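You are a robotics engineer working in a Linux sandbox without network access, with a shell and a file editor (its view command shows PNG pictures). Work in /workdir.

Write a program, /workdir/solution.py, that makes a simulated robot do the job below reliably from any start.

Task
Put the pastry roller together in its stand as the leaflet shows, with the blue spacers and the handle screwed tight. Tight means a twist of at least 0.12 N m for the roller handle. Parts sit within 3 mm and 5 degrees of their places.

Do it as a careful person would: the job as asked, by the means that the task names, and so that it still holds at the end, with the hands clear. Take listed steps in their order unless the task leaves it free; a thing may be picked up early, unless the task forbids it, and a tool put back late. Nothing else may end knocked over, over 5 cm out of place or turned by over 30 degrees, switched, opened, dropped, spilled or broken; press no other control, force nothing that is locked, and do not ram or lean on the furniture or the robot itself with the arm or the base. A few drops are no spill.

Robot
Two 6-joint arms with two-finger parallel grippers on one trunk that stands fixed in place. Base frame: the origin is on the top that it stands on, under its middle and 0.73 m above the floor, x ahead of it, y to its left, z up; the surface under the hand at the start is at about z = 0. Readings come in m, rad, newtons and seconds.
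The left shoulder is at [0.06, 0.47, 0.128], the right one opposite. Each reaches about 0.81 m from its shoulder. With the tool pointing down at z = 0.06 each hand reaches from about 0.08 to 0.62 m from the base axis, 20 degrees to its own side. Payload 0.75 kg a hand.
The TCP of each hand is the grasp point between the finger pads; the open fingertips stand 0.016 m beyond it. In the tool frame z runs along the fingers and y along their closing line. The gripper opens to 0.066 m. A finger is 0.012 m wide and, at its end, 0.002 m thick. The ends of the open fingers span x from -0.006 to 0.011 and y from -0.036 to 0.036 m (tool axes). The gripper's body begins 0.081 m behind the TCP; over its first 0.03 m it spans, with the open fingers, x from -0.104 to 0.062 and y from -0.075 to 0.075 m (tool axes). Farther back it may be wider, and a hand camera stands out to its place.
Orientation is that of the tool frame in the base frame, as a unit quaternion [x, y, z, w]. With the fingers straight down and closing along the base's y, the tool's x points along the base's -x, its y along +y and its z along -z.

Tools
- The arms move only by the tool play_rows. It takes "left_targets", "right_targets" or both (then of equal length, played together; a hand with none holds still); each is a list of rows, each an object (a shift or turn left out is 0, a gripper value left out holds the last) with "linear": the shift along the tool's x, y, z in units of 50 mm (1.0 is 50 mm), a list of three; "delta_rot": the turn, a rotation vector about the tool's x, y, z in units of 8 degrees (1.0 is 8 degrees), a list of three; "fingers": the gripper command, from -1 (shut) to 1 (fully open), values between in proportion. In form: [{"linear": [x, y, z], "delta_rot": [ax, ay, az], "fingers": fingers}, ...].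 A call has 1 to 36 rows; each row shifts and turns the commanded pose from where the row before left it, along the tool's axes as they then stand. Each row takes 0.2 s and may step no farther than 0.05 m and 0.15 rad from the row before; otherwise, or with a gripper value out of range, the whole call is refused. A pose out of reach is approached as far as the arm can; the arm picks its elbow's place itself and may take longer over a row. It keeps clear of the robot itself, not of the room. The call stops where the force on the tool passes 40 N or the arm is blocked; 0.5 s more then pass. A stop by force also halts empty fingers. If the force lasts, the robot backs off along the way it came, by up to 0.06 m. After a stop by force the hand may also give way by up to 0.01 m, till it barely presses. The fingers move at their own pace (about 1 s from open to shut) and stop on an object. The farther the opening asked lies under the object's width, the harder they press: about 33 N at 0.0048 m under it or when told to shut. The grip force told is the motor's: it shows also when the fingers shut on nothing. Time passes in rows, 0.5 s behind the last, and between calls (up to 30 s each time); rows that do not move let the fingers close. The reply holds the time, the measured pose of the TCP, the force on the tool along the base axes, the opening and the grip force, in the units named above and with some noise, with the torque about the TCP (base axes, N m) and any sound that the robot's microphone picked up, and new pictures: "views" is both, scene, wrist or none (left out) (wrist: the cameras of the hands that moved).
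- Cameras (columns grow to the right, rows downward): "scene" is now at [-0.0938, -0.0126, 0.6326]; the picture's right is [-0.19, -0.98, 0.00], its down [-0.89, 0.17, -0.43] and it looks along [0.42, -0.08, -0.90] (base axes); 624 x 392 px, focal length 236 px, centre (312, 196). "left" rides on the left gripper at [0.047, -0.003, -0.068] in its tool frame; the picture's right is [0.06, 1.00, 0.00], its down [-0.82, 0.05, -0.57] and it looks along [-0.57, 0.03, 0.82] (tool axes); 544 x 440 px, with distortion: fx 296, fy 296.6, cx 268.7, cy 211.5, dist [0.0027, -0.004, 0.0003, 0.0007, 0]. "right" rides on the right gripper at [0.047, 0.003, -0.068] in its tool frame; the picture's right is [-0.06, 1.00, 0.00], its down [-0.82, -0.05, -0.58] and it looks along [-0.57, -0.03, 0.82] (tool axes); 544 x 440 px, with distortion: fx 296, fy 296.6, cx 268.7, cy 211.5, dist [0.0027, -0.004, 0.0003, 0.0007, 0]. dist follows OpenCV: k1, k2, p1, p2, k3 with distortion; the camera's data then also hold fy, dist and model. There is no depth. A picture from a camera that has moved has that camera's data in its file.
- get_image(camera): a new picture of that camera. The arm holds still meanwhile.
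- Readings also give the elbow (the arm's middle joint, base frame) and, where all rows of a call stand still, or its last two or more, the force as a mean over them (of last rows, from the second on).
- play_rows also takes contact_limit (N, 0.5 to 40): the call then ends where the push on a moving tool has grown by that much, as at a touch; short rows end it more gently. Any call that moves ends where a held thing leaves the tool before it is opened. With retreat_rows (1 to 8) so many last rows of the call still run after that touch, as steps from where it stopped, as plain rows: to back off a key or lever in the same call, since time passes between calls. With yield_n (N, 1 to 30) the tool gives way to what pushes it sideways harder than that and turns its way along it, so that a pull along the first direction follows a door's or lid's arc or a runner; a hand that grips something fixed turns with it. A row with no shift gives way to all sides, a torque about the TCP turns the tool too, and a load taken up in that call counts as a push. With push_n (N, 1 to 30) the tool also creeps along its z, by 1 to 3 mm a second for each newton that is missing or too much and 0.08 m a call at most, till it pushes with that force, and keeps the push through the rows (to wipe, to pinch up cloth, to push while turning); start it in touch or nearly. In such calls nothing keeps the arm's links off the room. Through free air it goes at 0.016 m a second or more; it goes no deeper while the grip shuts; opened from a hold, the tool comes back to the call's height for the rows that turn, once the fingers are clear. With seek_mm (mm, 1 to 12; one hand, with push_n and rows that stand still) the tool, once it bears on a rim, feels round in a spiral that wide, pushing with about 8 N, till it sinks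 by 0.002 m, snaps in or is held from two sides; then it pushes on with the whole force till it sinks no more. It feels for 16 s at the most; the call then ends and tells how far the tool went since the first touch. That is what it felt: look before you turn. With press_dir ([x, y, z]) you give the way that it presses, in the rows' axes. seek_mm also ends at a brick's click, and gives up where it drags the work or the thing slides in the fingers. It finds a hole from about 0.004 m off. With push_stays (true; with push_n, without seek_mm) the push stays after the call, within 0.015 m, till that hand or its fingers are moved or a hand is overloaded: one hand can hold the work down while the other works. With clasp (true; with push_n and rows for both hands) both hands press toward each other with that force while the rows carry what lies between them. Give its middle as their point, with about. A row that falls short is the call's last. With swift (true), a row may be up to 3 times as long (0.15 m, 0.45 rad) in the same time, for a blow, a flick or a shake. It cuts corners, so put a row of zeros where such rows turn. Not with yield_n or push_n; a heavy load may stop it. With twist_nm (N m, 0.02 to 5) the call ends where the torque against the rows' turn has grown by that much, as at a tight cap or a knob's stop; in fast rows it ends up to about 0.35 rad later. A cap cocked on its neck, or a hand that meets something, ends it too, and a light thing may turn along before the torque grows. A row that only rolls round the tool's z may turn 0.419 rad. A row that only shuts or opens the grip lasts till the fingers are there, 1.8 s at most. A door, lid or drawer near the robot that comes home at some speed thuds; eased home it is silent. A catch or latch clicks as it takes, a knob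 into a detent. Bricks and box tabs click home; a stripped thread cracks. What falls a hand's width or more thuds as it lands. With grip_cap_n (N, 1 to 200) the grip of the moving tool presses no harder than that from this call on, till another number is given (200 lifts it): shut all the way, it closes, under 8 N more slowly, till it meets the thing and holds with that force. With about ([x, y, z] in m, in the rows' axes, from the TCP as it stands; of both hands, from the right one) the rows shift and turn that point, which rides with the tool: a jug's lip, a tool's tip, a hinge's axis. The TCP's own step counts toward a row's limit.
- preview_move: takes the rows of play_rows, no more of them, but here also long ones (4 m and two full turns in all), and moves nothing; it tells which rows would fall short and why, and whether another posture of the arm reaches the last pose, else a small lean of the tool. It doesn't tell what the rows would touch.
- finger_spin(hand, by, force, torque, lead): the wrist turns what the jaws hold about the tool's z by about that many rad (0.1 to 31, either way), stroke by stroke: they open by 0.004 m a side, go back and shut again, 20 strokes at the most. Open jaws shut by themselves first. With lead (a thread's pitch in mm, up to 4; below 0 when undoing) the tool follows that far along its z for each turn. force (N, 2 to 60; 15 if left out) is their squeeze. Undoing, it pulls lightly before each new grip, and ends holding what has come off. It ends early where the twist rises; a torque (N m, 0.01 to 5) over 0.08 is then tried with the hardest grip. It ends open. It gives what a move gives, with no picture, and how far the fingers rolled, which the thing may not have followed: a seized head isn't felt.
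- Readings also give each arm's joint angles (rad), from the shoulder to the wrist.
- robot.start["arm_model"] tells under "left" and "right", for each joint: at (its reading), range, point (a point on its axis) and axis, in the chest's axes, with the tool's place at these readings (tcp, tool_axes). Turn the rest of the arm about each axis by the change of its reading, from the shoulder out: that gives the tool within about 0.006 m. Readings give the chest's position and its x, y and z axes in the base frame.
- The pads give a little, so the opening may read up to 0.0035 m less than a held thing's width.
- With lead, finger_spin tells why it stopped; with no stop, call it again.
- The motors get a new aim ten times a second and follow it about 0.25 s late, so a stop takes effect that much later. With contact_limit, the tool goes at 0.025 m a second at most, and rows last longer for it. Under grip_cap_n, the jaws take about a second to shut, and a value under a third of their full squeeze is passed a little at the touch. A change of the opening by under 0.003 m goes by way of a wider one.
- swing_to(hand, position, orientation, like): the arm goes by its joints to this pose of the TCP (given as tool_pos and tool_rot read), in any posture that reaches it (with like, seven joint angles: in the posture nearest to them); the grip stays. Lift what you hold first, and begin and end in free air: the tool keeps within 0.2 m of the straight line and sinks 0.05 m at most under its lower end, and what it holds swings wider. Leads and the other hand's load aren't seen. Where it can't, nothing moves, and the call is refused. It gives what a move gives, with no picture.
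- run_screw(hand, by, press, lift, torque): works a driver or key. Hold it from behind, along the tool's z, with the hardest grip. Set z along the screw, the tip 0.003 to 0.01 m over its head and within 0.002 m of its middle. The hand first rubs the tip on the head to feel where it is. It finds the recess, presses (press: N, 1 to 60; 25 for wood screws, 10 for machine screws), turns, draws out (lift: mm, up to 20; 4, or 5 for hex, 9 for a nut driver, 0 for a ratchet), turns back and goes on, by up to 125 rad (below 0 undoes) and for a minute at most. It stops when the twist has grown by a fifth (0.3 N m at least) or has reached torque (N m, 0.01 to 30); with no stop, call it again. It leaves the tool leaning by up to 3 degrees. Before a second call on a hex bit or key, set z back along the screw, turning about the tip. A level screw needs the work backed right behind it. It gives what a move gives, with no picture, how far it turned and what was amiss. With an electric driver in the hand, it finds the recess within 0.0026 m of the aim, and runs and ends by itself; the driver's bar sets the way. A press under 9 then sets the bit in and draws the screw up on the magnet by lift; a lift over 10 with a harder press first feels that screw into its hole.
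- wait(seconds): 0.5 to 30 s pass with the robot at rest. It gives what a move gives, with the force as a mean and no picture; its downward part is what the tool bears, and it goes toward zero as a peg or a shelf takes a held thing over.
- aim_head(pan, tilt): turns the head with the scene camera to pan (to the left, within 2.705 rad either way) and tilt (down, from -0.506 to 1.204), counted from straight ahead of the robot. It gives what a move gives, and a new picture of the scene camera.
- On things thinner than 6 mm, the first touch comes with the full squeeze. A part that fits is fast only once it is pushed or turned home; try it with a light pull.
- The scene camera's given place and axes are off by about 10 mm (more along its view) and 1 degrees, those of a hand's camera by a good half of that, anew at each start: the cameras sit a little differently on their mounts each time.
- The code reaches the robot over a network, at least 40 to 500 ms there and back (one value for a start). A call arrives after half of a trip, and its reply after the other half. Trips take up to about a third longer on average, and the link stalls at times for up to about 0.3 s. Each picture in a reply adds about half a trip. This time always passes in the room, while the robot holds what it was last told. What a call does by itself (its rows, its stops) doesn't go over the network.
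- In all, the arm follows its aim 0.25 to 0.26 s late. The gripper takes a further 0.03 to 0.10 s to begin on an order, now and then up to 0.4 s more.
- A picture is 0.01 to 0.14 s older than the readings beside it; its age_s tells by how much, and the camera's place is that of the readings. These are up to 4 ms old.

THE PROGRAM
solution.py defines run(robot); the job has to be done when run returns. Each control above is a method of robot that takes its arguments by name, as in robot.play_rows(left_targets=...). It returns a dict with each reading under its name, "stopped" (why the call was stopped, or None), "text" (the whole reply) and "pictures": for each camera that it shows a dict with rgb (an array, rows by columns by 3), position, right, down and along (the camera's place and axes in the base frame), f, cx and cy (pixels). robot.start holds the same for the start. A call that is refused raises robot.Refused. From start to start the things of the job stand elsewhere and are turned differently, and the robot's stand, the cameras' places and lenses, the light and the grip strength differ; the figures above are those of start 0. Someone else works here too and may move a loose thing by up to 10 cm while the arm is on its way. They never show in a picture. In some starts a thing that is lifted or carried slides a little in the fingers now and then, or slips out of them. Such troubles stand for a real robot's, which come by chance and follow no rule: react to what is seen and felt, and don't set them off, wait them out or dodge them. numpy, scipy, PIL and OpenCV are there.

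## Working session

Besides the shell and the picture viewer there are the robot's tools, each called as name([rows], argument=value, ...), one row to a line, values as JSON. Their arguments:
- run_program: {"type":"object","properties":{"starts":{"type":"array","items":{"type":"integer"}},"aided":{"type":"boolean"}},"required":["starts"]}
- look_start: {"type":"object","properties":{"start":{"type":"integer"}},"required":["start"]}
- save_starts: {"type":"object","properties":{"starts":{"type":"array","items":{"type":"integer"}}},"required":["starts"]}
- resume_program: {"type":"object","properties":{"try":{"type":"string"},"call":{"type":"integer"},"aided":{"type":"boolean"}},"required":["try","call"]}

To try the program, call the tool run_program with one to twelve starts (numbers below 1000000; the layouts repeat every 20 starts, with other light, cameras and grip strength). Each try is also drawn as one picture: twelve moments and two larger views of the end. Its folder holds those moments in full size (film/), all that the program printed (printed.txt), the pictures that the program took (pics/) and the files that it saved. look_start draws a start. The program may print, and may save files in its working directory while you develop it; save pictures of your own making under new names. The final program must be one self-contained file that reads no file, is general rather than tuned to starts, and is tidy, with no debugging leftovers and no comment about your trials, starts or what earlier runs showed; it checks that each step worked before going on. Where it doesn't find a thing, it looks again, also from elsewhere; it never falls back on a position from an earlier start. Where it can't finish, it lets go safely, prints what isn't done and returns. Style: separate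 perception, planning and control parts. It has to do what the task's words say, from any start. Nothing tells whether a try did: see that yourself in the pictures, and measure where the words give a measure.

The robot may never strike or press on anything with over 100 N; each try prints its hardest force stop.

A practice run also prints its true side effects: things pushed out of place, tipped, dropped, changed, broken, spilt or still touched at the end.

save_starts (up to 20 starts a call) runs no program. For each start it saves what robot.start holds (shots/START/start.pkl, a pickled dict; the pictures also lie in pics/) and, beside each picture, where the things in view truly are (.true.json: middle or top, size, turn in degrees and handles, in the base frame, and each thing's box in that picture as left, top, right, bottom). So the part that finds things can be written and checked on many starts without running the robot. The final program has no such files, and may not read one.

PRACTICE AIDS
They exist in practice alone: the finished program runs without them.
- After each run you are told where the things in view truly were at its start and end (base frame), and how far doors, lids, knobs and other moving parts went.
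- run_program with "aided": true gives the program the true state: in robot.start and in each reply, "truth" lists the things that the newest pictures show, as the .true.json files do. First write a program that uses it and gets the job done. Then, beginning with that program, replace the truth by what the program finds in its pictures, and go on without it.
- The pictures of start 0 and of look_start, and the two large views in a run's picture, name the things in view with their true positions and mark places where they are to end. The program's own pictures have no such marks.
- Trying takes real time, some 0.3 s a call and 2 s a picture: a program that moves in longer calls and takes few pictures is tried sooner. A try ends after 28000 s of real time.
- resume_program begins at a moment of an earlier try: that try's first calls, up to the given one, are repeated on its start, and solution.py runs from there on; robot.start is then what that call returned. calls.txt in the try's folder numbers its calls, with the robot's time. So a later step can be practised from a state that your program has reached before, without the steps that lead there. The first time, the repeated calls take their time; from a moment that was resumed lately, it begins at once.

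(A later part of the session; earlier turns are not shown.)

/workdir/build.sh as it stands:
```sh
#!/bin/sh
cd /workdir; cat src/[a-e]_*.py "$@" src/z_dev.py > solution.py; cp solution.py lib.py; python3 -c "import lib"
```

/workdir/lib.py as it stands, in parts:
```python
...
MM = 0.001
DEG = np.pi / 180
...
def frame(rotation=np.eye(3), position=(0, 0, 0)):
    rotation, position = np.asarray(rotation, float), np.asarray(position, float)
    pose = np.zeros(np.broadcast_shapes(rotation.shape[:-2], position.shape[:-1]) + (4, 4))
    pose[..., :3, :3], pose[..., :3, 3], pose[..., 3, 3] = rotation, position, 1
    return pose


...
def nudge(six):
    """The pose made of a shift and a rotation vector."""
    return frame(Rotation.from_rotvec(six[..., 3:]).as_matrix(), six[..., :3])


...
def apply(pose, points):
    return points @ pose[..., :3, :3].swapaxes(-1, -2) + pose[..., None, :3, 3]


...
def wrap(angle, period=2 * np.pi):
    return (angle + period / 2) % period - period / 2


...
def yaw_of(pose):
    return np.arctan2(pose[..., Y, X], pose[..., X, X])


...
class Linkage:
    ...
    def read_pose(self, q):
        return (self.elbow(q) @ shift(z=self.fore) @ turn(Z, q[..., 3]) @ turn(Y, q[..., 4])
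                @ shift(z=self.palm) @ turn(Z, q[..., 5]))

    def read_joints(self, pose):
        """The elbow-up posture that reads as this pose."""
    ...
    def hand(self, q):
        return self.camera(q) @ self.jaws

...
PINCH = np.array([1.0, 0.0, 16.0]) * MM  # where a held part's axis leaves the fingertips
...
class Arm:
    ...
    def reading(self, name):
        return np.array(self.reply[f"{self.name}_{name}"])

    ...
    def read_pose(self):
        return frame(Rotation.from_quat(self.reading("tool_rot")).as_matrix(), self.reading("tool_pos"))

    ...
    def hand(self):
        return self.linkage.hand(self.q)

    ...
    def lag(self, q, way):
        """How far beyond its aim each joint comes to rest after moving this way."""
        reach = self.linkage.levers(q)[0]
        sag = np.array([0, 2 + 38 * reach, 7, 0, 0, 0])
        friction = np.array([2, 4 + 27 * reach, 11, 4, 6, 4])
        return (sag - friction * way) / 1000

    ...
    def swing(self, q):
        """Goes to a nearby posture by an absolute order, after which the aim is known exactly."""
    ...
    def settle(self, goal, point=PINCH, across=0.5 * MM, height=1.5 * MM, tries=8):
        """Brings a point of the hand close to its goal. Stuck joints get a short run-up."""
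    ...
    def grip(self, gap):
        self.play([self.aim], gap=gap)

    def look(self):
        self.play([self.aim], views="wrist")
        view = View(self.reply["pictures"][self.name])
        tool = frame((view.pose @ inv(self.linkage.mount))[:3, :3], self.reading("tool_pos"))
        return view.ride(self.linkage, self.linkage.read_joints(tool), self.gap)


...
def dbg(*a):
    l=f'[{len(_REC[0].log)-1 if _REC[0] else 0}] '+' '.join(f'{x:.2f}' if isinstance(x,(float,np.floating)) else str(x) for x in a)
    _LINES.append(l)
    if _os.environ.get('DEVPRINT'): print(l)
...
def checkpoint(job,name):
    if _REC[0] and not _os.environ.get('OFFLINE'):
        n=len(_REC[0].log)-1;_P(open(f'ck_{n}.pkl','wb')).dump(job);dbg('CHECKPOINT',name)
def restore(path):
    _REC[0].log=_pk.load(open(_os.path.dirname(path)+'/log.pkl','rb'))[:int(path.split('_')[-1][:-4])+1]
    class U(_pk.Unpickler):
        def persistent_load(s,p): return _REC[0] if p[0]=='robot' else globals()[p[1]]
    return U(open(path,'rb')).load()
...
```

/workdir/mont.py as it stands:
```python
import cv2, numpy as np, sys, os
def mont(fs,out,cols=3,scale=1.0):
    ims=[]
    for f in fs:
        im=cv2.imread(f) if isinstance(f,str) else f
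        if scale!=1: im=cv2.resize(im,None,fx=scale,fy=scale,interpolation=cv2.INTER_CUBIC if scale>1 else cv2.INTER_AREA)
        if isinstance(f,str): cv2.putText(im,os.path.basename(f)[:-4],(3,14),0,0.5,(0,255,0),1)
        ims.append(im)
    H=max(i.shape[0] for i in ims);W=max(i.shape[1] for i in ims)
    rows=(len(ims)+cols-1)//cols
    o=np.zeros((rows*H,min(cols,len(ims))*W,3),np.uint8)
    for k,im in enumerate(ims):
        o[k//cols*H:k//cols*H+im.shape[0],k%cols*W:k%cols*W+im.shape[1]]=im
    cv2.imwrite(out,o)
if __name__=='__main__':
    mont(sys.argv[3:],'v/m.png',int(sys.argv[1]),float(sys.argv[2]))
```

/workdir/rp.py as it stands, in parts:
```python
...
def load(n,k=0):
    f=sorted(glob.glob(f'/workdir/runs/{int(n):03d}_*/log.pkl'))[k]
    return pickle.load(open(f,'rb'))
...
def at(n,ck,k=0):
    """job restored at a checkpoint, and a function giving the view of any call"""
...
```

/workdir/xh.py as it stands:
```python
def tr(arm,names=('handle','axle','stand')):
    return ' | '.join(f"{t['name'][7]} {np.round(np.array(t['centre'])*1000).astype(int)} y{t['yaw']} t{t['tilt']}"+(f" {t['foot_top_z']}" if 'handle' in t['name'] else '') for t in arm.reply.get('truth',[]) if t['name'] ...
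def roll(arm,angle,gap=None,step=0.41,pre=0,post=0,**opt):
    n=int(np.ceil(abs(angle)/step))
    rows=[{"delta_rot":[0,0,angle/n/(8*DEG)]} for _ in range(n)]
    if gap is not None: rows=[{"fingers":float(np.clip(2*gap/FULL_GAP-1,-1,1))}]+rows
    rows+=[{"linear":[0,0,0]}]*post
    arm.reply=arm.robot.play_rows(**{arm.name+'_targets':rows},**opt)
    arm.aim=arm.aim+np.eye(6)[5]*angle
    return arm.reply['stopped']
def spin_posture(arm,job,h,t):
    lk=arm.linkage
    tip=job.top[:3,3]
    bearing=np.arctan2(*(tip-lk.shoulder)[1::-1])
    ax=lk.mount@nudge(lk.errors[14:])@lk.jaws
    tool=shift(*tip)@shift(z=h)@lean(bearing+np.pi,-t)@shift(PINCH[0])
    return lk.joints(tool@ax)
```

```bash
cd /workdir && cat runs/014*/dbg.txt | sed 's/| s \[280   0  34\] y-90.0 t0//'
```

```text
[372] turn lag 3 3.02 [291.19  -4.18 214.46] a [280   0 119] y-34.0 t0 | h [280  -1 233] y-76.0 t0 [0.201, 0.266]  F[ 6.8 11.8  9.9] T[-0.33  0.2   0.06] gap 23.8 5.9 dt 798.20 17.33
[373] back lag -13 -2.20 [291.63  -6.   214.33] a [280   0 119] y-34.0 t0 | h [280   0 233] y-77.0 t0 [0.201, 0.265]  F[-2.6 -6.3 -4.2] T[0.09 0.06 0.02] gap 41.9 0.2 dt 802.00 6.14
[374] turn lag 13 3.01 [291.08  -4.09 214.15] a [280   0 119] y-34.0 t0 | h [280  -1 232] y-16.0 t0 [0.2, 0.265]  F[4.1 6.9 3.6] T[-0.22  0.16  0.07] gap 23.8 6.5 dt 807.40 21.25
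[375] back lag -5 -2.20 [291.51  -5.25 214.14] a [280   0 119] y-34.0 t0 | h [280   0 232] y-16.0 t0 [0.2, 0.264]  F[2.3 4.5 3.1] T[-0.24  0.15  0.  ] gap 41.5 0.1 dt 811.20 6.43
[376] STOPPED stopped in row 9 (right hand): the torque grew by the amount asked; the commanded pose is now the measured one
[376] turn lag 2469 0.56 [289.02  -6.23 213.59] a [280   0 119] y-30.0 t0 | h [280  -1 232] y-170.0 t0 [0.2, 0.264]  F[1.8 3.9 2.8] T[-0.14  0.   -0.03] gap 24.4 9.1 dt 816.30 19.01
[377] back lag -12 -2.20 [292.37  -6.32 214.54] a [280   0 119] y-30.0 t0 | h [280   0 232] y-170.0 t0 [0.2, 0.264]  F[-4.4 -7.  -5.5] T[-0.04 -0.06 -0.03] gap 42.7 0.1 dt 818.70 4.25
[377] CHECKPOINT five strokes
[378] fine lag 14 -1.96 [291.75  -5.79 214.53] a [280   0 119] y-34.0 t0 | h [281  -1 232] y-174.0 t0 [0.2, 0.264]  F[ 7.1 13.9 10.5] T[-0.44  0.06  0.06] gap 27.9 8.2 dt 820.70 5.71
[379] fine lag 4 -1.69 [291.78  -7.04 214.46] a [280  -1 119] y-32.0 t1 | h [280  -2 232] y-172.0 t1 [0.2, 0.264]  F[ -7.  -14.6  -4. ] T[ 0.23 -0.11  0.03] gap 25.8 7.9 dt 821.60 3.29
[380] fine lag 18 -1.44 [291.31  -7.27 214.51] a [280  -1 119] y-33.0 t1 | h [281  -3 232] y-173.0 t1 [0.2, 0.264]  F[-1.7 -4.4 -0.7] T[-0.22  0.08  0.22] gap 25.7 6.8 dt 822.50 3.75
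[381] fine lag 9 -1.17 [291.44  -7.65 214.46] a [280  -1 119] y-34.0 t0 | h [279  -1 232] y-178.0 t0 [0.2, 0.264]  F[0.7 0.3 0.3] T[-0.25  0.18  0.17] gap 26.8 6.9 dt 823.90 5.11
[382] fine lag 11 -0.91 [292.46  -8.24 214.24] a [279   1 119] y-33.0 t1 | h [279   2 232] y-177.0 t1 [0.2, 0.264]  F[3.2 5.1 5.7] T[-0.22  0.23  0.1 ] gap 26.5 5.6 dt 824.80 3.04
[383] STOPPED stopped in row 1 (right hand): the held thing left the tool; the commanded pose is now the measured one
[383] fine lag 18 -0.66 [291.72  -8.29 213.99] a [280   3 120] y-30.0 t2 | h [279   7 232] y-174.0 t2 [0.199, 0.265]  F[0.4 2.8 3. ] T[ 0.13  0.07 -0.11] gap 23.0 4.9 dt 826.00 5.88
[384] fine lag 27 -0.40 [291.6  -10.   213.55] a [280   4 120] y-30.0 t3 | h [281   9 232] y-175.0 t3 [0.199, 0.265]  F[-0.7 -4.5  0.9] T[ 0.33 -0.04  0.12] gap 21.2 5.8 dt 827.30 6.22
[385] STOPPED stopped in row 1 (right hand): the held thing left the tool; the commanded pose is now the measured one
[385] fine lag 31 -0.15 [290.49 -11.15 213.56] a [283   4 120] y-29.0 t3 | h [284  10 232] y-174.0 t3 [0.2, 0.265] | s [282   1  34] y-89.0 t0 F[-1.9 -7.8  0.3] T[ 0.26  0.16 -0.09] gap 17.2 4.7 dt 828.60 6.40
[386] fine lag 52 0.09 [289.46 -10.87 213.56] a [285   5 120] y-28.0 t3 | h [287  10 232] y-173.0 t3 [0.199, 0.265] | s [283   1  34] y-88.0 t0 F[-1.  -2.2  0.4] T[-0.08 -0.09  0.13] gap 13.5 4.5 dt 829.50 3.79
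[387] fine lag 52 0.36 [286.09  -9.41 213.75] a [285   6 120] y-29.0 t3 | h [290  10 233] y-175.0 t3 [0.2, 0.266] | s [282   3  35] y-89.0 t1 F[-5.9 -8.7 -0.5] T[-0.03 -0.27  0.08] gap 12.2 5.2 dt 830.40 3.97
[388] STOPPED stopped in row 1 (right hand): the held thing left the tool; the commanded pose is now the measured one
[388] fine lag 74 0.60 [281.32  -6.79 214.77] a [287   6 121] y-30.0 t4 | h [294  10 233] y-175.0 t4 [0.2, 0.266] | s [282   4  35] y-90.0 t1 F[-0.5  3.9  1.8] T[ 0.16 -0.09 -0.03] gap 0.2 26.1 dt 831.60 5.50
[389] fine lag 88 0.84 [278.93  -5.97 214.77] a [287   5 121] y-30.0 t4 | h [294   7 233] y-175.0 t4 [0.2, 0.266] | s [282   3  35] y-90.0 t1 F[-0.9  5.5  4.8] T[-0.12 -0.08  0.07] gap 0.2 25.8 dt 832.50 3.99
[390] fine lag 91 1.10 [277.12  -4.6  214.79] a [288   4 121] y-30.0 t4 | h [295   4 233] y-175.0 t4 [0.2, 0.266] | s [282   3  35] y-90.0 t1 F[ 0.1 10.   6.6] T[-0.32 -0.14  0.09] gap 0.2 25.4 dt 833.20 3.84
[391] fine lag 90 1.37 [276.07  -2.74 214.97] a [289   2 121] y-30.0 t4 | h [297   1 233] y-176.0 t4 [0.2, 0.267] | s [283   3  36] y-90.0 t2 F[-3.8  0.4  0.4] T[ 0.03 -0.36  0.04] gap 0.2 25.4 dt 834.20 3.62
[392] fine lag 89 1.63 [275.42  -2.19 215.23] a [289   0 122] y-30.0 t5 | h [298  -4 234] y-176.0 t5 [0.2, 0.267] | s [283   3  36] y-91.0 t2 F[-1.7  5.4  2.7] T[-0.18 -0.29  0.11] gap 0.2 25.6 dt 835.00 3.43
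[393] fine lag 92 1.89 [275.66  -1.9  215.47] a [290  -2 123] y-30.0 t6 | h [299  -9 234] y-176.0 t6 [0.201, 0.268] | s [283   3  37] y-91.0 t3 F[-4.   3.6  3.3] T[-0.32 -0.21  0.05] gap 0.2 26.0 dt 835.80 3.03
[394] fine lag 87 2.15 [276.08  -1.36 215.72] a [290  -5 123] y-30.0 t7 | h [298 -15 235] y-176.0 t7 [0.201, 0.269] | s [283   2  38] y-91.0 t4 F[-4.1  0.8  1.7] T[-0.27 -0.13  0.11] gap 0.2 26.2 dt 836.60 3.45
[395] fine lag 93 2.41 [277.38  -0.44 216.52] a [289  -8 124] y-31.0 t8 | h [297 -21 235] y-176.0 t8 [0.201, 0.27] | s [284   2  39] y-91.0 t5 F[-0.8  8.1  6.6] T[-0.13 -0.35  0.11] gap 0.2 26.2 dt 837.50 2.95
[396] fine lag 92 2.67 [278.3   -1.13 217.04] a [288 -11 125] y-31.0 t9 | h [295 -28 236] y-176.0 t9 [0.202, 0.27] | s [284   1  40] y-91.0 t6 F[ 4.9 17.1 14.4] T[-0.62 -0.03  0.16] gap 0.2 25.5 dt 838.40 3.46
[397] fine lag 92 2.93 [279.65  -1.26 217.8 ] a [287 -14 126] y-31.0 t10 | h [290 -34 237] y-177.0 t10 [0.202, 0.271] | s [284   0  41] y-92.0 t7 F[-0.3  9.   7.5] T[-0.38 -0.16  0.12] gap 0.2 26.1 dt 839.20 4.16
[398] back lag 64 -2.27 [287.49  -8.13 215.52] a [285   4 119] y-32.0 t0 | h [285   4 232] y-178.0 t0 [0.2, 0.264] | s [284   4  34] y-93.0 t0 F[ 5.6 10.6  7.1] T[-0.29  0.17  0.01] gap 41.8 0.1 dt 843.60 23.77
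[399] CHECKPOINT six strokes
[400] hard lag 96 -2.24 [286.51  -8.35 214.4 ] a [285   2 120] y-35.0 t2 | h [285  -1 232] y178.0 t2 [0.2, 0.265] | s [284   4  34] y-93.0 t0 F[1.9 2.  2.6] T[-0.65  0.1   0.29] gap 24.2 32.8 dt 846.00 4.35
[401] hard lag 101 -2.17 [286.29  -8.25 214.36] a [285   2 120] y-35.0 t2 | h [285  -1 232] y175.0 t2 [0.199, 0.265] | s [284   4  34] y-93.0 t0 F[-3.  -5.1  0.7] T[-0.36 -0.2   0.27] gap 24.2 32.5 dt 846.80 3.61
[402] hard lag 106 -2.11 [285.99  -8.02 214.57] a [285   2 120] y-35.0 t2 | h [286  -1 232] y174.0 t2 [0.2, 0.265] | s [284   4  34] y-93.0 t0 F[ -4.7 -10.4  -2.1] T[-0.25 -0.21  0.37] gap 24.4 33.0 dt 847.60 3.64
[403] hard lag 91 -2.02 [280.95  -6.06 214.58] a [289   2 120] y-34.0 t4 | h [294  -3 233] y175.0 t4 [0.2, 0.266] | s [285   5  35] y-94.0 t1 F[-7.5 -8.5  0.1] T[-0.18 -0.27  0.06] gap 8.0 17.4 dt 848.40 3.85
[404] STOPPED stopped in row 1 (right hand): the held thing left the tool; the commanded pose is now the measured one
[404] hard lag 157 -2.02 [277.21  -4.38 214.36] a [288   4 120] y-34.0 t2 | h [292   2 232] y175.0 t2 [0.199, 0.265] | s [285   5  34] y-94.0 t0 F[2.2 9.8 6.3] T[-0.36  0.   -0.03] gap 0.0 26.3 dt 849.20 3.14
[405] hard lag 168 -1.96 [276.7   -4.76 215.16] a [288   4 120] y-34.0 t2 | h [292   2 232] y175.0 t2 [0.199, 0.265] | s [285   5  34] y-94.0 t0 F[-5.7 -7.9 -5.6] T[ 0.15 -0.12  0.05] gap 0.0 25.5 dt 850.00 4.10
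[406] hard lag 167 -1.89 [276.49  -4.96 215.35] a [288   4 120] y-34.0 t2 | h [292   2 232] y175.0 t3 [0.199, 0.265] | s [285   5  34] y-94.0 t0 F[ -9.6 -14.2 -10. ] T[ 0.29 -0.2   0.06] gap 0.0 25.8 dt 850.90 3.58
[407] hard lag 168 -1.82 [276.12  -3.99 215.25] a [288   4 120] y-34.0 t3 | h [293   2 232] y175.0 t3 [0.199, 0.265] | s [285   5  34] y-94.0 t0 F[-7.3 -8.6 -6.7] T[ 0.14 -0.27  0.04] gap 0.0 26.1 dt 851.70 3.71
[408] hard lag 167 -1.75 [275.05  -4.13 215.4 ] a [288   3 120] y-33.0 t3 | h [293   1 232] y175.0 t3 [0.199, 0.265] | s [285   5  34] y-94.0 t0 F[-1.6  4.2  2.4] T[-0.18 -0.2   0.06] gap 0.0 25.9 dt 852.60 4.37
[409] hard lag 167 -1.68 [274.19  -3.88 215.8 ] a [288   3 120] y-33.0 t3 | h [293   0 232] y175.0 t3 [0.199, 0.265] | s [285   5  34] y-94.0 t0 F[-4.4 -3.  -1.9] T[-0.07 -0.08  0.1 ] gap 0.0 26.4 dt 853.60 4.50
[410] hard lag 165 -1.61 [273.15  -3.46 215.6 ] a [288   3 120] y-33.0 t3 | h [292  -1 232] y175.0 t3 [0.199, 0.265] | s [285   5  34] y-94.0 t0 F[-1.8  4.3  4.1] T[-0.29 -0.09  0.13] gap 0.0 26.4 dt 854.70 4.48
[411] hard lag 171 -1.54 [272.89  -2.79 215.8 ] a [288   2 120] y-33.0 t3 | h [293  -1 232] y175.0 t3 [0.199, 0.265] | s [285   5  34] y-94.0 t0 F[-5.8 -2.  -1.5] T[-0.08 -0.3   0.11] gap 0.0 26.0 dt 855.60 3.65
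[412] hard lag 170 -1.47 [272.82  -2.13 215.9 ] a [288   2 120] y-33.0 t3 | h [293  -2 232] y175.0 t3 [0.199, 0.265] | s [285   5  34] y-94.0 t0 F[ 3.  16.1 12.7] T[-0.33 -0.11  0.15] gap 0.0 26.0 dt 856.40 3.18
[413] hard lag 172 -1.40 [272.16  -2.03 215.68] a [288   1 120] y-33.0 t3 | h [293  -3 232] y175.0 t3 [0.199, 0.266] | s [285   5  35] y-94.0 t1 F[-5.2 -0.7 -0.9] T[ 0.23 -0.42  0.13] gap 0.0 25.8 dt 857.20 3.25
[414] back lag 145 -2.35 [279.46  -4.96 215.33] a [284   5 119] y-34.0 t0 | h [284   5 232] y175.0 t0 [0.2, 0.264] | s [285   5  34] y-94.0 t0 F[-2.8 -5.3 -2.3] T[ 0.12 -0.05  0.02] gap 42.2 0.1 dt 859.20 8.91
```

```bash
cd /workdir && cat > x1.py <<'E'
def run(robot):
    job = restore('/workdir/runs/013_start6/ck_371.pkl')
    arm=job.arms[1];lk=arm.linkage
    def st(w): dbg(w,'lag %.0f'%((arm.aim[5]-arm.q[5])*1000),arm.q[5],apply(arm.hand,PINCH[None])[0]*1000,tr(arm),arm.reading('grip_force'),'tz',arm.reading('torque')@arm.read_pose[:3,2],arm.reply['real'])
    for k in range(3):
        roll(arm,300*DEG,22.5*MM,grip_cap_n=200,twist_nm=0.1);st('turn')
        if arm.reply['stopped']: 
            arm.aim=arm.q-arm.lag(arm.q,np.zeros(6));break
        roll(arm,-2.21-arm.aim[5],42*MM,step=1.2,swift=True);st('back')
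    arm.grip(50*MM);st('open')
    arm.swing(arm.q);st('swing')
    hy=[t['yaw'] for t in arm.reply['truth'] if 'handle' in t['name']][0]
    q=spin_posture(arm,job,2*MM,8*DEG)
    yaw=yaw_of(lk.hand(q))
    q[5]+=yaw-(hy+30)*DEG
    q[5]=wrap(q[5]+.2,60*DEG)-.2
    roll(arm,q[5]-arm.aim[5])
    dbg('settle',arm.settle(lk.hand(q),across=1*MM)*1000,q,arm.q,tr(arm))
    arm.look()
    checkpoint(job,'seated')
    for i in range(20):
        roll(arm,2*DEG,19*MM if i==0 else None);st('fine')
        if arm.reply['stopped']: break
    arm.grip(50*MM);st('open')
    arm.look()
E
./build.sh xh.py x1.py
```

```text
(no output)
```

resume_program(try="013_start6", call=371, aided=true)

```text
start 6: the program ran to its end; ended at 798 s after 2 calls; force stops 0; side effects: roller handle is still touched; picture: runs/015_start6/film.png
truly, at the start (base frame, m): roller axle middle [0.33, 0.15, 0.103], turned -70.0 degrees; fluted wheel middle [0.132, -0.196, 0.019], turned 99.0 degrees; blue spacer middle [0.438, -0.095, 0.014], turned 61.0 degrees; fluted wheel middle [0.244, -0.3, 0.019], turned 173.0 degrees; blue spacer middle [0.182, 0.269, 0.014], turned -152.0 degrees; fluted wheel middle [0.16, -0.009, 0.019], turned 41.0 degrees; blue spacer middle [0.146, 0.105, 0.014], turned 136.0 degrees; fluted wheel middle [0.427, -0.177, 0.019], turned 179.0 degrees; roller handle middle [0.426, -0.278, 0.041], turned 170.0 degrees; roller stand middle [0.28, 0.0, 0.034], turned -90.0 degrees; red spacer middle [0.24, 0.183, 0.019], turned -90.0 degrees; roller board middle [0.3, 0.0, 0.02], turned -90.0 degrees; red spacer middle [0.36, 0.245, 0.019], turned -90.0 degrees; red spacer middle [0.27, 0.3, 0.019], turned -90.0 degrees; roller leaflet middle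 [0.57, 0.0, 0.133], turned -90.0 degrees
truly, at the end (base frame, m): roller axle middle [0.28, -0.001, 0.119], turned -33.0 degrees; fluted wheel middle [0.28, -0.001, 0.159], turned -4.0 degrees; fluted wheel middle [0.28, -0.001, 0.189], turned -123.0 degrees; fluted wheel middle [0.28, -0.001, 0.099], turned -39.0 degrees; fluted wheel middle [0.28, -0.001, 0.129], turned -149.0 degrees; roller handle middle [0.28, -0.002, 0.234], turned -76.0 degrees; roller stand middle [0.28, 0.0, 0.034], turned -90.0 degrees; roller board middle [0.3, 0.0, 0.02], turned -90.0 degrees; red spacer middle [0.24, 0.183, 0.019], turned -90.0 degrees; roller leaflet middle [0.57, 0.0, 0.133], turned -90.0 degrees; red spacer middle [0.27, 0.3, 0.019], turned -90.0 degrees; red spacer middle [0.36, 0.245, 0.019], turned -90.0 degrees
           ~~~~~~~~~~~~^^
Refused: row 2 steps farther than a row can; nothing moved

real 21 s, cpu 0 s
```

```bash
cd /workdir && cat runs/015*/dbg.txt | sed 's/| s \[280   0  34\] y-90.0 t0//'
```

```text
[372] turn lag 16 3.01 [290.83  -4.73 214.51] a [280  -1 119] y-33.0 t1 | h [280  -2 234] y-76.0 t1 [0.201, 0.266]  F[-1.9 -6.9 -1. ] T[ 0.03 -0.02  0.07] gap 23.9 10.2 tz -0.07 19.92
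Traceback (most recent call last):
  File "solution.py", line 1420, in run
    try: _run(rec)
         ~~~~^^^^^
  File "solution.py", line 1345, in run
    roll(arm,-2.21-arm.aim[5],42*MM,step=1.2,swift=True);st('back')
    ~~~~^^^^^^^^^^^^^^^^^^^^^^^^^^^^^^^^^^^^^^^^^^^^^^^^
  File "solution.py", line 1327, in roll
    arm.reply=arm.robot.play_rows(**{arm.name+'_targets':rows},**opt)
              ~~~~~~~~~~~~~~~~~~~^^^^^^^^^^^^^^^^^^^^^^^^^^^^^^^^^^^^
  File "solution.py", line 1379, in f
    try: t=_tm.time();r=getattr(s.r,n)(**kw);r['real']=_tm.time()-t
                        ~~~~~~~~~~~~~~^^^^^^
Refused: row 2 steps farther than a row can; nothing moved
```

```bash
cd /workdir && sed -i 's/,step=1.2,swift=True//' x1.py && ./build.sh xh.py x1.py
```

```text
(no output)
```

resume_program(try="013_start6", call=371, aided=true)

```text
start 6: the program ran to its end; ended at 851 s after 38 calls; force stops 0; side effects: none; picture: runs/016_start6/film.png
truly, at the start (base frame, m): roller axle middle [0.33, 0.15, 0.103], turned -70.0 degrees; fluted wheel middle [0.132, -0.196, 0.019], turned 99.0 degrees; blue spacer middle [0.438, -0.095, 0.014], turned 61.0 degrees; fluted wheel middle [0.244, -0.3, 0.019], turned 173.0 degrees; blue spacer middle [0.182, 0.269, 0.014], turned -152.0 degrees; fluted wheel middle [0.16, -0.009, 0.019], turned 41.0 degrees; blue spacer middle [0.146, 0.105, 0.014], turned 136.0 degrees; fluted wheel middle [0.427, -0.177, 0.019], turned 179.0 degrees; roller handle middle [0.426, -0.278, 0.041], turned 170.0 degrees; roller stand middle [0.28, 0.0, 0.034], turned -90.0 degrees; red spacer middle [0.24, 0.183, 0.019], turned -90.0 degrees; roller board middle [0.3, 0.0, 0.02], turned -90.0 degrees; red spacer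 middle [0.36, 0.245, 0.019], turned -90.0 degrees; red spacer middle [0.27, 0.3, 0.019], turned -90.0 degrees; roller leaflet middle [0.57, 0.0, 0.133], turned -90.0 degrees
truly, at the end (base frame, m): roller axle middle [0.278, 0.003, 0.119], turned -34.0 degrees; fluted wheel middle [0.278, 0.003, 0.159], turned -4.0 degrees; fluted wheel middle [0.278, 0.003, 0.189], turned -123.0 degrees; fluted wheel middle [0.279, 0.003, 0.099], turned -39.0 degrees; fluted wheel middle [0.278, 0.003, 0.129], turned -150.0 degrees; roller handle middle [0.278, 0.002, 0.232], turned 174.0 degrees; roller stand middle [0.278, 0.003, 0.034], turned -94.0 degrees; roller board middle [0.3, 0.0, 0.02], turned -90.0 degrees; red spacer middle [0.24, 0.183, 0.019], turned -90.0 degrees; roller leaflet middle [0.57, 0.0, 0.133], turned -90.0 degrees; red spacer middle [0.27, 0.3, 0.019], turned -90.0 degrees; red spacer middle [0.36, 0.245, 0.019], turned -90.0 degrees
real 131 s, cpu 0 s
```

```bash
cd /workdir && cat runs/016*/dbg.txt | sed 's/| s \[280   0  34\] y-90.0 t0//'
```

```text
[372] turn lag 13 3.01 [290.84  -4.73 214.51] a [280  -1 119] y-33.0 t1 | h [280  -2 234] y-76.0 t1 [0.201, 0.266]  F[ -4.3 -12.1  -1.8] T[ 0.29 -0.21  0.04] gap 23.9 10.2 tz -0.05 14.38
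[373] back lag -13 -2.20 [291.72  -5.57 214.45] a [280   0 119] y-33.0 t0 | h [280   0 233] y-76.0 t0 [0.201, 0.265]  F[2.3 3.6 3.6] T[-0.11  0.12  0.05] gap 41.9 0.1 tz -0.04 5.36
[374] turn lag 14 3.01 [291.29  -4.5  214.35] a [280  -1 119] y-34.0 t0 | h [281  -1 232] y-16.0 t0 [0.2, 0.265]  F[-0.3 -0.9 -0.7] T[-0.12 -0.02  0.04] gap 24.1 10.8 tz -0.05 16.19
[375] back lag -7 -2.20 [291.95  -5.68 214.45] a [280   0 119] y-34.0 t0 | h [280   0 232] y-16.0 t0 [0.2, 0.264]  F[-3.2 -5.9 -2.7] T[ 0.02  0.06 -0.04] gap 41.8 0.1 tz 0.05 4.47
[376] STOPPED stopped in row 10 (right hand): the torque grew by the amount asked; the commanded pose is now the measured one
[376] turn lag 2327 0.70 [289.07  -6.65 214.11] a [282   0 120] y-28.0 t1 | h [284   0 232] y-179.0 t1 [0.2, 0.264]  F[3.7 8.2 5.6] T[-0.24  0.07 -0.07] gap 24.1 15.1 tz 0.07 14.86
[377] open lag 8 0.69 [288.54  -6.97 214.4 ] a [280   0 119] y-28.0 t0 | h [280   0 232] y-179.0 t0 [0.2, 0.264]  F[0.6 3.4 3. ] T[-0.16  0.01 -0.03] gap 49.9 0.1 tz 0.03 1.93
[378] swing lag 0 0.69 [288.54  -6.97 214.4 ] a [280   0 119] y-28.0 t0 | h [280   0 232] y-179.0 t0 [0.2, 0.264]  F[-2.8 -5.7 -3.6] T[ 0.19 -0.18 -0.08] gap 49.9 0.0 tz 0.07 0.57
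[387] settle [-0.28  0.34 -0.22] [ 1.11  0.51  0.83  0.01  1.7  -0.41] [ 1.11  0.51  0.83  0.01  1.7  -0.41] a [280   0 119] y-28.0 t0 | h [280   0 232] y-179.0 t0 [0.2, 0.264]  F[-0.5 -0.7  2.2] T[-0.05 -0.11 -0.05] gap 49.9
[388] CHECKPOINT seated
[389] fine lag 3 -0.38 [289.15  -7.16 213.23] a [280   0 119] y-30.0 t0 | h [279   0 232] y179.0 t0 [0.2, 0.264]  F[1.3 3.9 6.7] T[-0.32  0.05  0.08] gap 23.4 32.6 tz -0.08 5.92
[390] fine lag 13 -0.35 [289.21  -6.94 213.23] a [280   0 119] y-31.0 t0 | h [279   0 232] y178.0 t0 [0.2, 0.264]  F[1.3 3.1 6.9] T[-0.28  0.01  0.11] gap 23.4 31.4 tz -0.12 2.48
[391] fine lag 11 -0.32 [289.26  -7.26 213.22] a [280   0 119] y-33.0 t0 | h [280   0 232] y175.0 t0 [0.2, 0.264]  F[ -5.2 -10.1  -0.1] T[ 0.37 -0.15  0.08] gap 23.4 31.8 tz -0.08 2.44
[392] fine lag 17 -0.29 [289.43  -7.34 213.13] a [280   0 119] y-35.0 t0 | h [280   0 232] y174.0 t0 [0.2, 0.264]  F[1.8 3.4 6.8] T[-0.41  0.13  0.25] gap 23.4 31.9 tz -0.25 2.50
[393] fine lag 29 -0.27 [289.39  -7.26 213.01] a [280   0 119] y-35.0 t0 | h [280   0 232] y174.0 t0 [0.2, 0.264]  F[2.4 3.4 7.8] T[-0.44  0.2   0.37] gap 23.4 31.5 tz -0.36 3.08
[394] fine lag 38 -0.24 [289.35  -7.23 213.02] a [280   0 119] y-35.0 t0 | h [280   0 232] y173.0 t0 [0.2, 0.264]  F[2.2 5.2 7.2] T[-0.41  0.21  0.52] gap 23.7 31.8 tz -0.51 2.89
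[395] fine lag 39 -0.21 [289.43  -7.32 212.92] a [280   0 119] y-36.0 t0 | h [280   0 232] y173.0 t0 [0.2, 0.264]  F[3.5 4.9 9. ] T[-0.35  0.32  0.65] gap 23.9 33.0 tz -0.63 2.67
[396] fine lag 42 -0.17 [289.79  -7.29 212.93] a [280   0 119] y-36.0 t0 | h [280   0 232] y173.0 t0 [0.2, 0.264]  F[4.2 4.3 9.3] T[-0.19  0.17  0.62] gap 23.8 32.7 tz -0.61 2.40
[397] fine lag 42 -0.14 [289.77  -7.38 212.84] a [280   0 119] y-36.0 t0 | h [280   0 232] y173.0 t0 [0.2, 0.264]  F[2.6 3.2 8.2] T[-0.06  0.08  0.61] gap 24.2 33.3 tz -0.60 2.40
[398] fine lag 43 -0.10 [289.49  -7.34 212.83] a [280   0 119] y-36.0 t0 | h [280   1 232] y172.0 t0 [0.2, 0.264] | s [280   0  34] y-91.0 t0 F[1.8 3.  8.7] T[-0.01  0.03  0.58] gap 24.3 32.9 tz -0.57 2.51
[399] fine lag 39 -0.07 [289.24  -7.24 212.72] a [280   1 119] y-37.0 t0 | h [280   1 232] y172.0 t0 [0.2, 0.264] | s [280   0  34] y-91.0 t0 F[1.9 1.8 8.4] T[ 0.   -0.01  0.52] gap 24.6 33.1 tz -0.52 2.52
[400] fine lag 40 -0.03 [288.97  -7.32 212.82] a [280   1 119] y-37.0 t0 | h [280   1 232] y172.0 t0 [0.2, 0.264] | s [279   1  34] y-92.0 t0 F[2.  3.1 9.4] T[-0.04 -0.01  0.51] gap 24.5 32.9 tz -0.51 2.86
[401] fine lag 33 0.01 [288.51  -7.29 212.81] a [279   1 119] y-37.0 t0 | h [280   2 232] y171.0 t0 [0.2, 0.264] | s [279   1  34] y-92.0 t0 F[-1.8 -5.4  1.1] T[ 0.21 -0.19  0.51] gap 24.7 32.4 tz -0.52 3.03
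[402] fine lag 30 0.05 [288.05  -7.28 212.9 ] a [279   2 119] y-38.0 t0 | h [279   2 232] y171.0 t0 [0.2, 0.264] | s [279   1  34] y-92.0 t0 F[ -5.9 -11.3  -1. ] T[ 0.22 -0.25  0.46] gap 24.8 32.8 tz -0.47 3.64
[403] fine lag 37 0.08 [287.77  -7.17 212.88] a [279   2 119] y-38.0 t0 | h [279   2 232] y171.0 t0 [0.2, 0.264] | s [279   2  34] y-93.0 t0 F[-2.  -3.2  4.3] T[ 0.03 -0.17  0.46] gap 24.6 33.0 tz -0.47 3.71
[404] fine lag 32 0.12 [287.34  -7.05 212.59] a [279   2 119] y-38.0 t0 | h [279   3 232] y170.0 t0 [0.2, 0.264] | s [279   2  34] y-93.0 t0 F[ -5.2 -10.9   0. ] T[ 0.25 -0.28  0.43] gap 24.7 33.0 tz -0.45 3.04
[405] fine lag 35 0.15 [287.01  -6.8  212.6 ] a [279   3 119] y-39.0 t0 | h [279   3 232] y170.0 t0 [0.2, 0.264] | s [279   2  34] y-94.0 t0 F[-2.2 -6.1  1.8] T[ 0.04 -0.03  0.49] gap 24.7 33.3 tz -0.49 2.59
[406] fine lag 35 0.18 [286.56  -6.48 212.69] a [279   3 119] y-39.0 t0 | h [279   3 232] y169.0 t0 [0.2, 0.264] | s [278   3  34] y-94.0 t0 F[ -8.7 -16.   -2. ] T[ 0.25 -0.39  0.45] gap 24.7 33.1 tz -0.48 2.94
[407] STOPPED stopped in row 1 (right hand): the held thing left the tool; the commanded pose is now the measured one
[407] fine lag 12 0.24 [286.71  -6.65 212.59] a [278   2 119] y-34.0 t0 | h [278   1 232] y174.0 t0 [0.2, 0.264] | s [278   3  34] y-94.0 t0 F[1.7 4.6 2.7] T[-0.24  0.03 -0.06] gap 32.3 1.2 tz 0.06 3.68
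[408] open lag 11 0.24 [286.37  -6.44 212.58] a [278   3 119] y-34.0 t0 | h [278   2 232] y174.0 t0 [0.2, 0.264] | s [278   3  34] y-94.0 t0 F[1.  4.6 2.7] T[-0.23  0.   -0.03] gap 50.2 0.1 tz 0.02 2.17
```

```bash
cd /workdir && cat >> rp.py <<'E'
def aims_of(log,arms,i0,i1=None):
    """per call: arm, aims of all rows, q before, q after (from rows; re-anchored at swings)"""
    out=[];P={a.name:a.linkage.read_pose(a.aim) for a in arms};L={a.name:a.linkage for a in arms}
    def q(r,n): return L[n].read_joints(frame(Rotation.from_quat(r[n+'_tool_rot']).as_matrix(),r[n+'_tool_pos']))
    last=log[i0][2]
    for i in range(i0+1,i1 or len(log)):
        n,k,r=log[i]
        if 'left_tool_pos' not in r: continue
        if n=='swing_to': P[k['hand']]=frame(Rotation.from_quat(k['orientation']).as_matrix(),k['position'])
        for h in P:
            if h+'_targets' in k:
                A=[L[h].read_joints(P[h])]
                for row in k[h+'_targets']:
                    P[h]=P[h]@nudge(np.r_[np.array(row.get('linear',[0,0,0]))*.05,np.array(row.get('delta_rot',[0,0,0]))*8*DEG]);A.append(L[h].read_joints(P[h]))
                out.append((i,h,np.array(A),q(last,h),q(r,h),np.delete(r[h+'_joint angles'],2)*L[h].signs))
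        last=r
    return out
E
cat > o8.py <<'E'
from rp import *
job,view,log=at(10,149)
log=load(11)
np.set_printoptions(precision=1,formatter={'float':lambda x:'%6.1f'%x})
for i,h,A,q0,q1,qj in aims_of(log,job.arms,149):
    if 165<=i<=175 or 299<=i<=310 or 254<=i<=263 or 153<=i<=157:
        print(i,h[0],'daim',(A[-1]-A[0])*1000,'run',(A[-1]-A[1])*1000,'dq',(q1-q0)*1000,'lag',(q1-A[-1])*1000)
print((q1-qj)*1000, log[310][2]['right_tool_rot'])
E
python3 o8.py
```

```text
153 r daim [  -0.0   59.5   54.4  -41.4  -68.1   75.0] run [  -0.0   55.4   29.3  -38.2  -60.1   55.4] dq [   0.7   63.2   31.4  -34.0  -57.8   59.0] lag [  -0.9    3.5   -6.0    9.9   11.8   -6.2]
154 r daim [   0.0    3.9    2.9   -0.7   -1.3    7.9] run [   0.0   47.1   33.4   29.2   31.7   34.6] dq [   0.6    2.3    7.1   -9.9  -19.4    7.8] lag [  -0.3    1.9   -1.8    0.6   -6.3   -6.3]
155 r daim [  -1.9    0.0   -0.1    0.0    0.0    0.0] run [  15.6    0.0   31.5    0.0    0.0    0.0] dq [  -5.4    2.2    0.8   -2.9    6.1   10.2] lag [  -3.9    4.1   -0.9   -2.3   -0.2    3.8]
156 r daim [   3.2   -0.0   -4.4    0.0   -0.0   -0.0] run [  16.9   -0.0   30.4    0.0   -0.0   -0.0] dq [   3.6    1.1   -3.5    4.2   -0.7   -3.5] lag [  -3.4    5.2   -0.1    2.0   -0.9    0.3]
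157 r daim [  -1.3    1.2   -1.4    0.0    0.0   -0.0] run [  16.9   47.8   29.4   -0.0    0.0   -0.0] dq [  -2.6    0.4   -5.3    2.9    1.8   -2.0] lag [  -4.7    4.3   -4.0    4.9    0.9   -1.6]
165 r daim [-106.1  -80.7  102.6   27.4  -70.7 -100.5] run [ -91.8  -41.0   75.6   19.8  -55.6  -87.6] dq [ -99.8  -45.9   90.0   24.5  -65.2  -97.7] lag [   3.6   39.3   -0.7    4.4    7.7    2.0]
166 r daim [   3.0   32.1   13.1    0.0   -3.3   -0.0] run [  19.8   48.6   30.4    0.0   28.8   -0.0] dq [  -2.6   -2.2   19.5   -1.8  -11.5   -0.0] lag [  -2.0    5.0    5.7    2.7   -0.5    1.9]
167 r daim [  -1.8   -0.9   -5.4    0.0    0.0    0.0] run [  18.8   47.6   25.5   -0.0   -0.0    0.0] dq [  -2.7   -2.7  -11.4    0.6    3.4   -1.5] lag [  -3.0    3.3   -0.4    3.3    2.8    0.5]
168 r daim [   0.0    2.6   -0.0    0.0    0.0   -0.0] run [  -0.0   48.6    0.0    0.0   -0.0   -0.0] dq [   2.8    1.2    5.0   -2.0   -0.8    4.1] lag [  -0.2    2.0    4.6    1.3    2.0    4.6]
169 r daim [   1.0    0.8    0.7    0.0    0.0   -0.0] run [  19.2   49.7   28.3    0.0    0.0   -0.0] dq [  -0.4   -1.5    0.4    1.3   -0.7   -0.6] lag [  -1.6   -0.4    4.3    2.6    1.4    3.9]
170 r daim [  -1.4    1.7   -2.0   -0.0    0.0    0.0] run [  18.3   51.8   25.8   -0.0    0.0    0.0] dq [  -0.8    5.0   -7.6   -2.3   -1.3    1.3] lag [  -1.0    2.9   -1.2    0.3    0.1    5.2]
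171 r daim [   0.0   -2.3    4.6   -0.0    0.0    0.0] run [   0.0   50.0   29.0   -0.0    0.0    0.0] dq [   0.6   -2.9    4.3    1.8    3.8   -3.9] lag [  -0.4    2.4   -1.5    2.1    3.9    1.3]
172 r daim [  -0.3    1.7   -2.5    0.0    0.0    0.0] run [  17.7   49.9   30.1    0.0    0.0    0.0] dq [  -1.0    3.3   -1.6   -1.3   -0.1    1.4] lag [  -1.1    3.9   -0.6    0.8    3.8    2.7]
173 r daim [  -0.0  -39.1   18.3   -8.3  -21.8   12.2] run [  -0.0  -39.1   14.0   -8.3  -13.4    5.6] dq [   1.6   -3.0   17.6   -7.6  -20.5   12.1] lag [   0.6   40.1   -1.3    1.5    5.0    2.6]
174 r daim [   0.0   -0.5   14.1    3.7  -12.9    0.0] run [   0.0   -0.5   12.3    3.7   -8.2    0.0] dq [   1.4   -4.0   18.5   -2.0  -13.4    6.1] lag [   2.0   36.5    3.2   -4.2    4.5    8.7]
175 r daim [  -3.3   34.8   13.8   -1.6  -12.8    5.2] run [  -3.3   34.8    8.3   -1.6  -12.8    5.2] dq [  -0.9    4.5    9.5    4.3   -9.5   -3.9] lag [   4.4    6.3   -1.1    1.8    7.7   -0.4]
254 l daim [-110.7 -109.2  141.0   26.9  -93.9  -82.5] run [ -92.4  -63.4  104.5   18.5  -78.7  -61.6] dq [-101.9  -74.1  130.5   15.9  -87.0  -66.9] lag [   5.3   41.8    4.7   -6.3   -1.5    9.6]
255 l daim [   7.0    0.0    7.3    0.0   -6.0    0.0] run [  22.8    0.0   28.1   -0.0   28.8    0.0] dq [   1.6   -1.4    9.9    2.0  -20.0    0.9] lag [  -0.0   40.3    7.3   -4.3  -15.4   10.5]
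256 l daim [  -2.8   32.7   -0.1   -0.0   -0.0   -0.0] run [  19.9   49.2   24.3   -0.0   -0.0    0.0] dq [  -3.1   -3.5   -0.2    3.3    6.3   -5.5] lag [  -0.3    4.2    7.2   -1.0   -9.1    5.0]
257 l daim [  -1.5    4.3   -6.9    0.0   -0.0    0.0] run [  19.2   50.6   23.3   -0.0   -0.0   -0.0] dq [  -2.3    8.2  -12.6   -1.3    5.6   -1.0] lag [  -1.1    8.2    1.5   -2.3   -3.5    3.9]
258 l daim [   1.1   -0.0    0.0    0.0    0.0    0.0] run [  19.5   -0.0    0.0    0.0    0.0    0.0] dq [   0.2    0.5    4.7   -0.8   -0.5    2.6] lag [  -2.0    8.7    6.2   -3.2   -4.0    6.6]
259 l daim [   1.0    0.2   -0.4    0.0   -0.0   -0.0] run [  20.3   48.2   26.9   -0.0   -0.0    0.0] dq [  -0.6   -6.7    3.6    3.3   -4.0   -5.1] lag [  -3.7    1.8   10.3    0.2   -8.0    1.4]
260 l daim [  -0.0    1.7   -2.1    0.0    0.0    0.0] run [  -0.0   52.0   21.9    0.0    0.0   -0.0] dq [   3.0    5.0   -7.2   -2.7    1.0    2.8] lag [  -0.7    5.1    5.2   -2.5   -7.0    4.2]
261 l daim [   1.0   -0.6    1.6   -0.0   -0.0    0.0] run [  21.7   50.8   23.9   -0.0   -0.0    0.0] dq [   0.4   -4.9    6.5   -0.3   -1.4    1.0] lag [  -1.3    0.8   10.1   -2.8   -8.4    5.2]
262 l daim [  -1.2    2.0   -1.6    0.0    0.0   -0.0] run [  20.4   53.4   21.1    0.0    0.0    0.0] dq [   0.1    5.9   -7.9    0.2    1.9   -0.7] lag [  -0.0    4.6    3.9   -2.6   -6.4    4.5]
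263 l daim [  -6.3  -41.2   19.7   -6.0  -21.3   20.6] run [  -6.3  -41.2   17.9   -6.0  -14.5   11.5] dq [  -2.6   -4.3   16.4   -2.3  -12.4   12.6] lag [   3.7   41.5    0.6    1.1    2.4   -3.4]
299 r daim [-103.8  -97.9  116.8   37.1  -58.3  -95.9] run [ -84.4  -59.8   94.7   20.7  -50.1  -69.2] dq [ -95.6  -64.5  108.1   31.1  -56.3  -81.8] lag [   3.7   42.1   -2.0    2.4    5.1    5.9]
300 r daim [   0.0   28.9   16.3   -1.3  -10.0   19.2] run [   0.0   47.9   14.0   28.3   24.1   31.5] dq [   0.9  -11.0   24.6   -8.0  -23.1   17.6] lag [   4.6    2.2    6.4   -4.2   -8.0    4.3]
301 r daim [   6.3    0.0    0.0   -0.0    0.0    0.0] run [  20.9    0.0    0.0    0.0    0.0   -0.0] dq [  -2.2    3.6   -3.3   -3.1    9.3    1.0] lag [  -3.8    5.9    3.0   -7.3    1.3    5.3]
302 r daim [   2.1    0.0   -5.7   -0.0   -0.0    0.0] run [  21.4   -0.0   20.7   -0.0   -0.0    0.0] dq [   3.3   -1.1   -2.4    9.1   -4.2    0.6] lag [  -2.7    4.8    6.4    1.8   -2.8    5.9]
303 r daim [  -4.5   -0.0    0.0   -0.0   -0.0    0.0] run [  20.8   -0.0    0.0   -0.0   -0.0    0.0] dq [  -0.0    1.6    1.5   -4.9    1.2    0.7] lag [   1.8    6.3    7.9   -3.2   -1.6    6.6]
304 r daim [  -1.3    1.5    0.4    0.0    0.0   -0.0] run [  17.5   50.7   19.1   -0.0    0.0    0.0] dq [  -3.4   -1.8   -3.9    4.1   -0.5   -2.6] lag [  -0.4    3.0    3.5    0.9   -2.1    4.0]
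305 r daim [  -1.1    0.0    1.3    0.0    0.0    0.0] run [  18.0   -0.0   20.6   -0.0    0.0    0.0] dq [  -0.5    5.0   -0.4   -0.4    4.6   -0.1] lag [   0.2    8.0    1.8    0.5    2.5    3.9]
306 r daim [   0.0    2.3   -2.4    0.0   -0.0    0.0] run [   0.0   51.0   22.2   -0.0   -0.0    0.0] dq [   0.7    1.9   -8.1   -1.1    3.2    0.8] lag [   0.9    7.6   -3.8   -0.6    5.7    4.8]
307 r daim [   0.0   -1.4    1.6    0.0    0.0   -0.0] run [   0.0   47.9   26.6    0.0   -0.0    0.0] dq [  -0.2   -6.1   10.4    1.5   -6.4   -2.6] lag [   0.7    2.9    5.0    0.9   -0.7    2.1]
308 r daim [   2.4   -0.0   15.2   -9.7  -17.1   -6.6] run [   2.4   -0.0   10.1   -5.9   -9.1   -6.6] dq [   1.7    3.0    9.8  -10.6  -12.2   -2.0] lag [  -0.0    6.0   -0.3    0.0    4.3    6.7]
309 r daim [  -0.0  -38.3   14.5    0.0  -12.9   10.3] run [  -0.0  -38.3   13.7    0.0   -9.6   10.3] dq [   0.5    0.1   11.8   -0.5   -7.8    6.3] lag [   0.5   44.3   -3.0   -0.5    9.4    2.8]
310 r daim [   0.0   -0.5   14.1    0.0  -12.8    4.8] run [   0.0   -0.5   16.9   -0.0  -14.8    4.8] dq [   1.1   -2.9   16.3   -2.3  -15.0    6.1] lag [   1.5   42.0   -0.8   -2.8    7.2    4.1]
[   1.1  -12.1   20.9   -1.1  -10.7    1.1] [0.95, 0.218, 0.22, -0.051]
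```

```bash
cd /workdir; cat > o8.py <<'E'
from rp import *
job,view,log=at(10,149)
log=load(11)
np.set_printoptions(precision=2,formatter={'float':lambda x:'%7.2f'%x})
for k in ('tool_pos','tool_rot','joint angles','elbow'):
    A=np.array([log[i][2]['left_'+k] for i in range(160,230)])*1000
    print(k,A.std(0));print(A[:4])
A=np.array([log[i][2]['chest position'] for i in range(160,230)])*1000;print(A.std(0))
E
python3 o8.py
```

```text
tool_pos [   0.19    0.17    0.40]
[[ 291.30  505.60  266.90]
 [ 291.40  505.80  267.10]
 [ 291.30  505.80  267.10]
 [ 291.30  505.80  267.30]]
tool_rot [   0.43    0.00    0.00    0.82]
[[   4.00 1000.00    6.00   -1.00]
 [   4.00 1000.00    6.00   -1.00]
 [   4.00 1000.00    6.00    0.00]
 [   4.00 1000.00    6.00    0.00]]
joint angles [   0.94    1.36    0.00    0.00    0.99    0.12    0.50]
[[-141.00 -405.00    0.00 1843.00  -12.00 1702.00 -154.00]
 [-143.00 -405.00    0.00 1843.00  -12.00 1703.00 -154.00]
 [-143.00 -405.00    0.00 1843.00  -12.00 1703.00 -154.00]
 [-143.00 -405.00    0.00 1843.00  -12.00 1703.00 -154.00]]
elbow [   0.50    1.05    0.55]
[[  -3.70  459.50  427.70]
 [  -3.70  459.50  427.70]
 [  -3.70  459.50  427.70]
 [  -3.70  459.50  427.70]]
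[   0.00    0.00    0.00]
```

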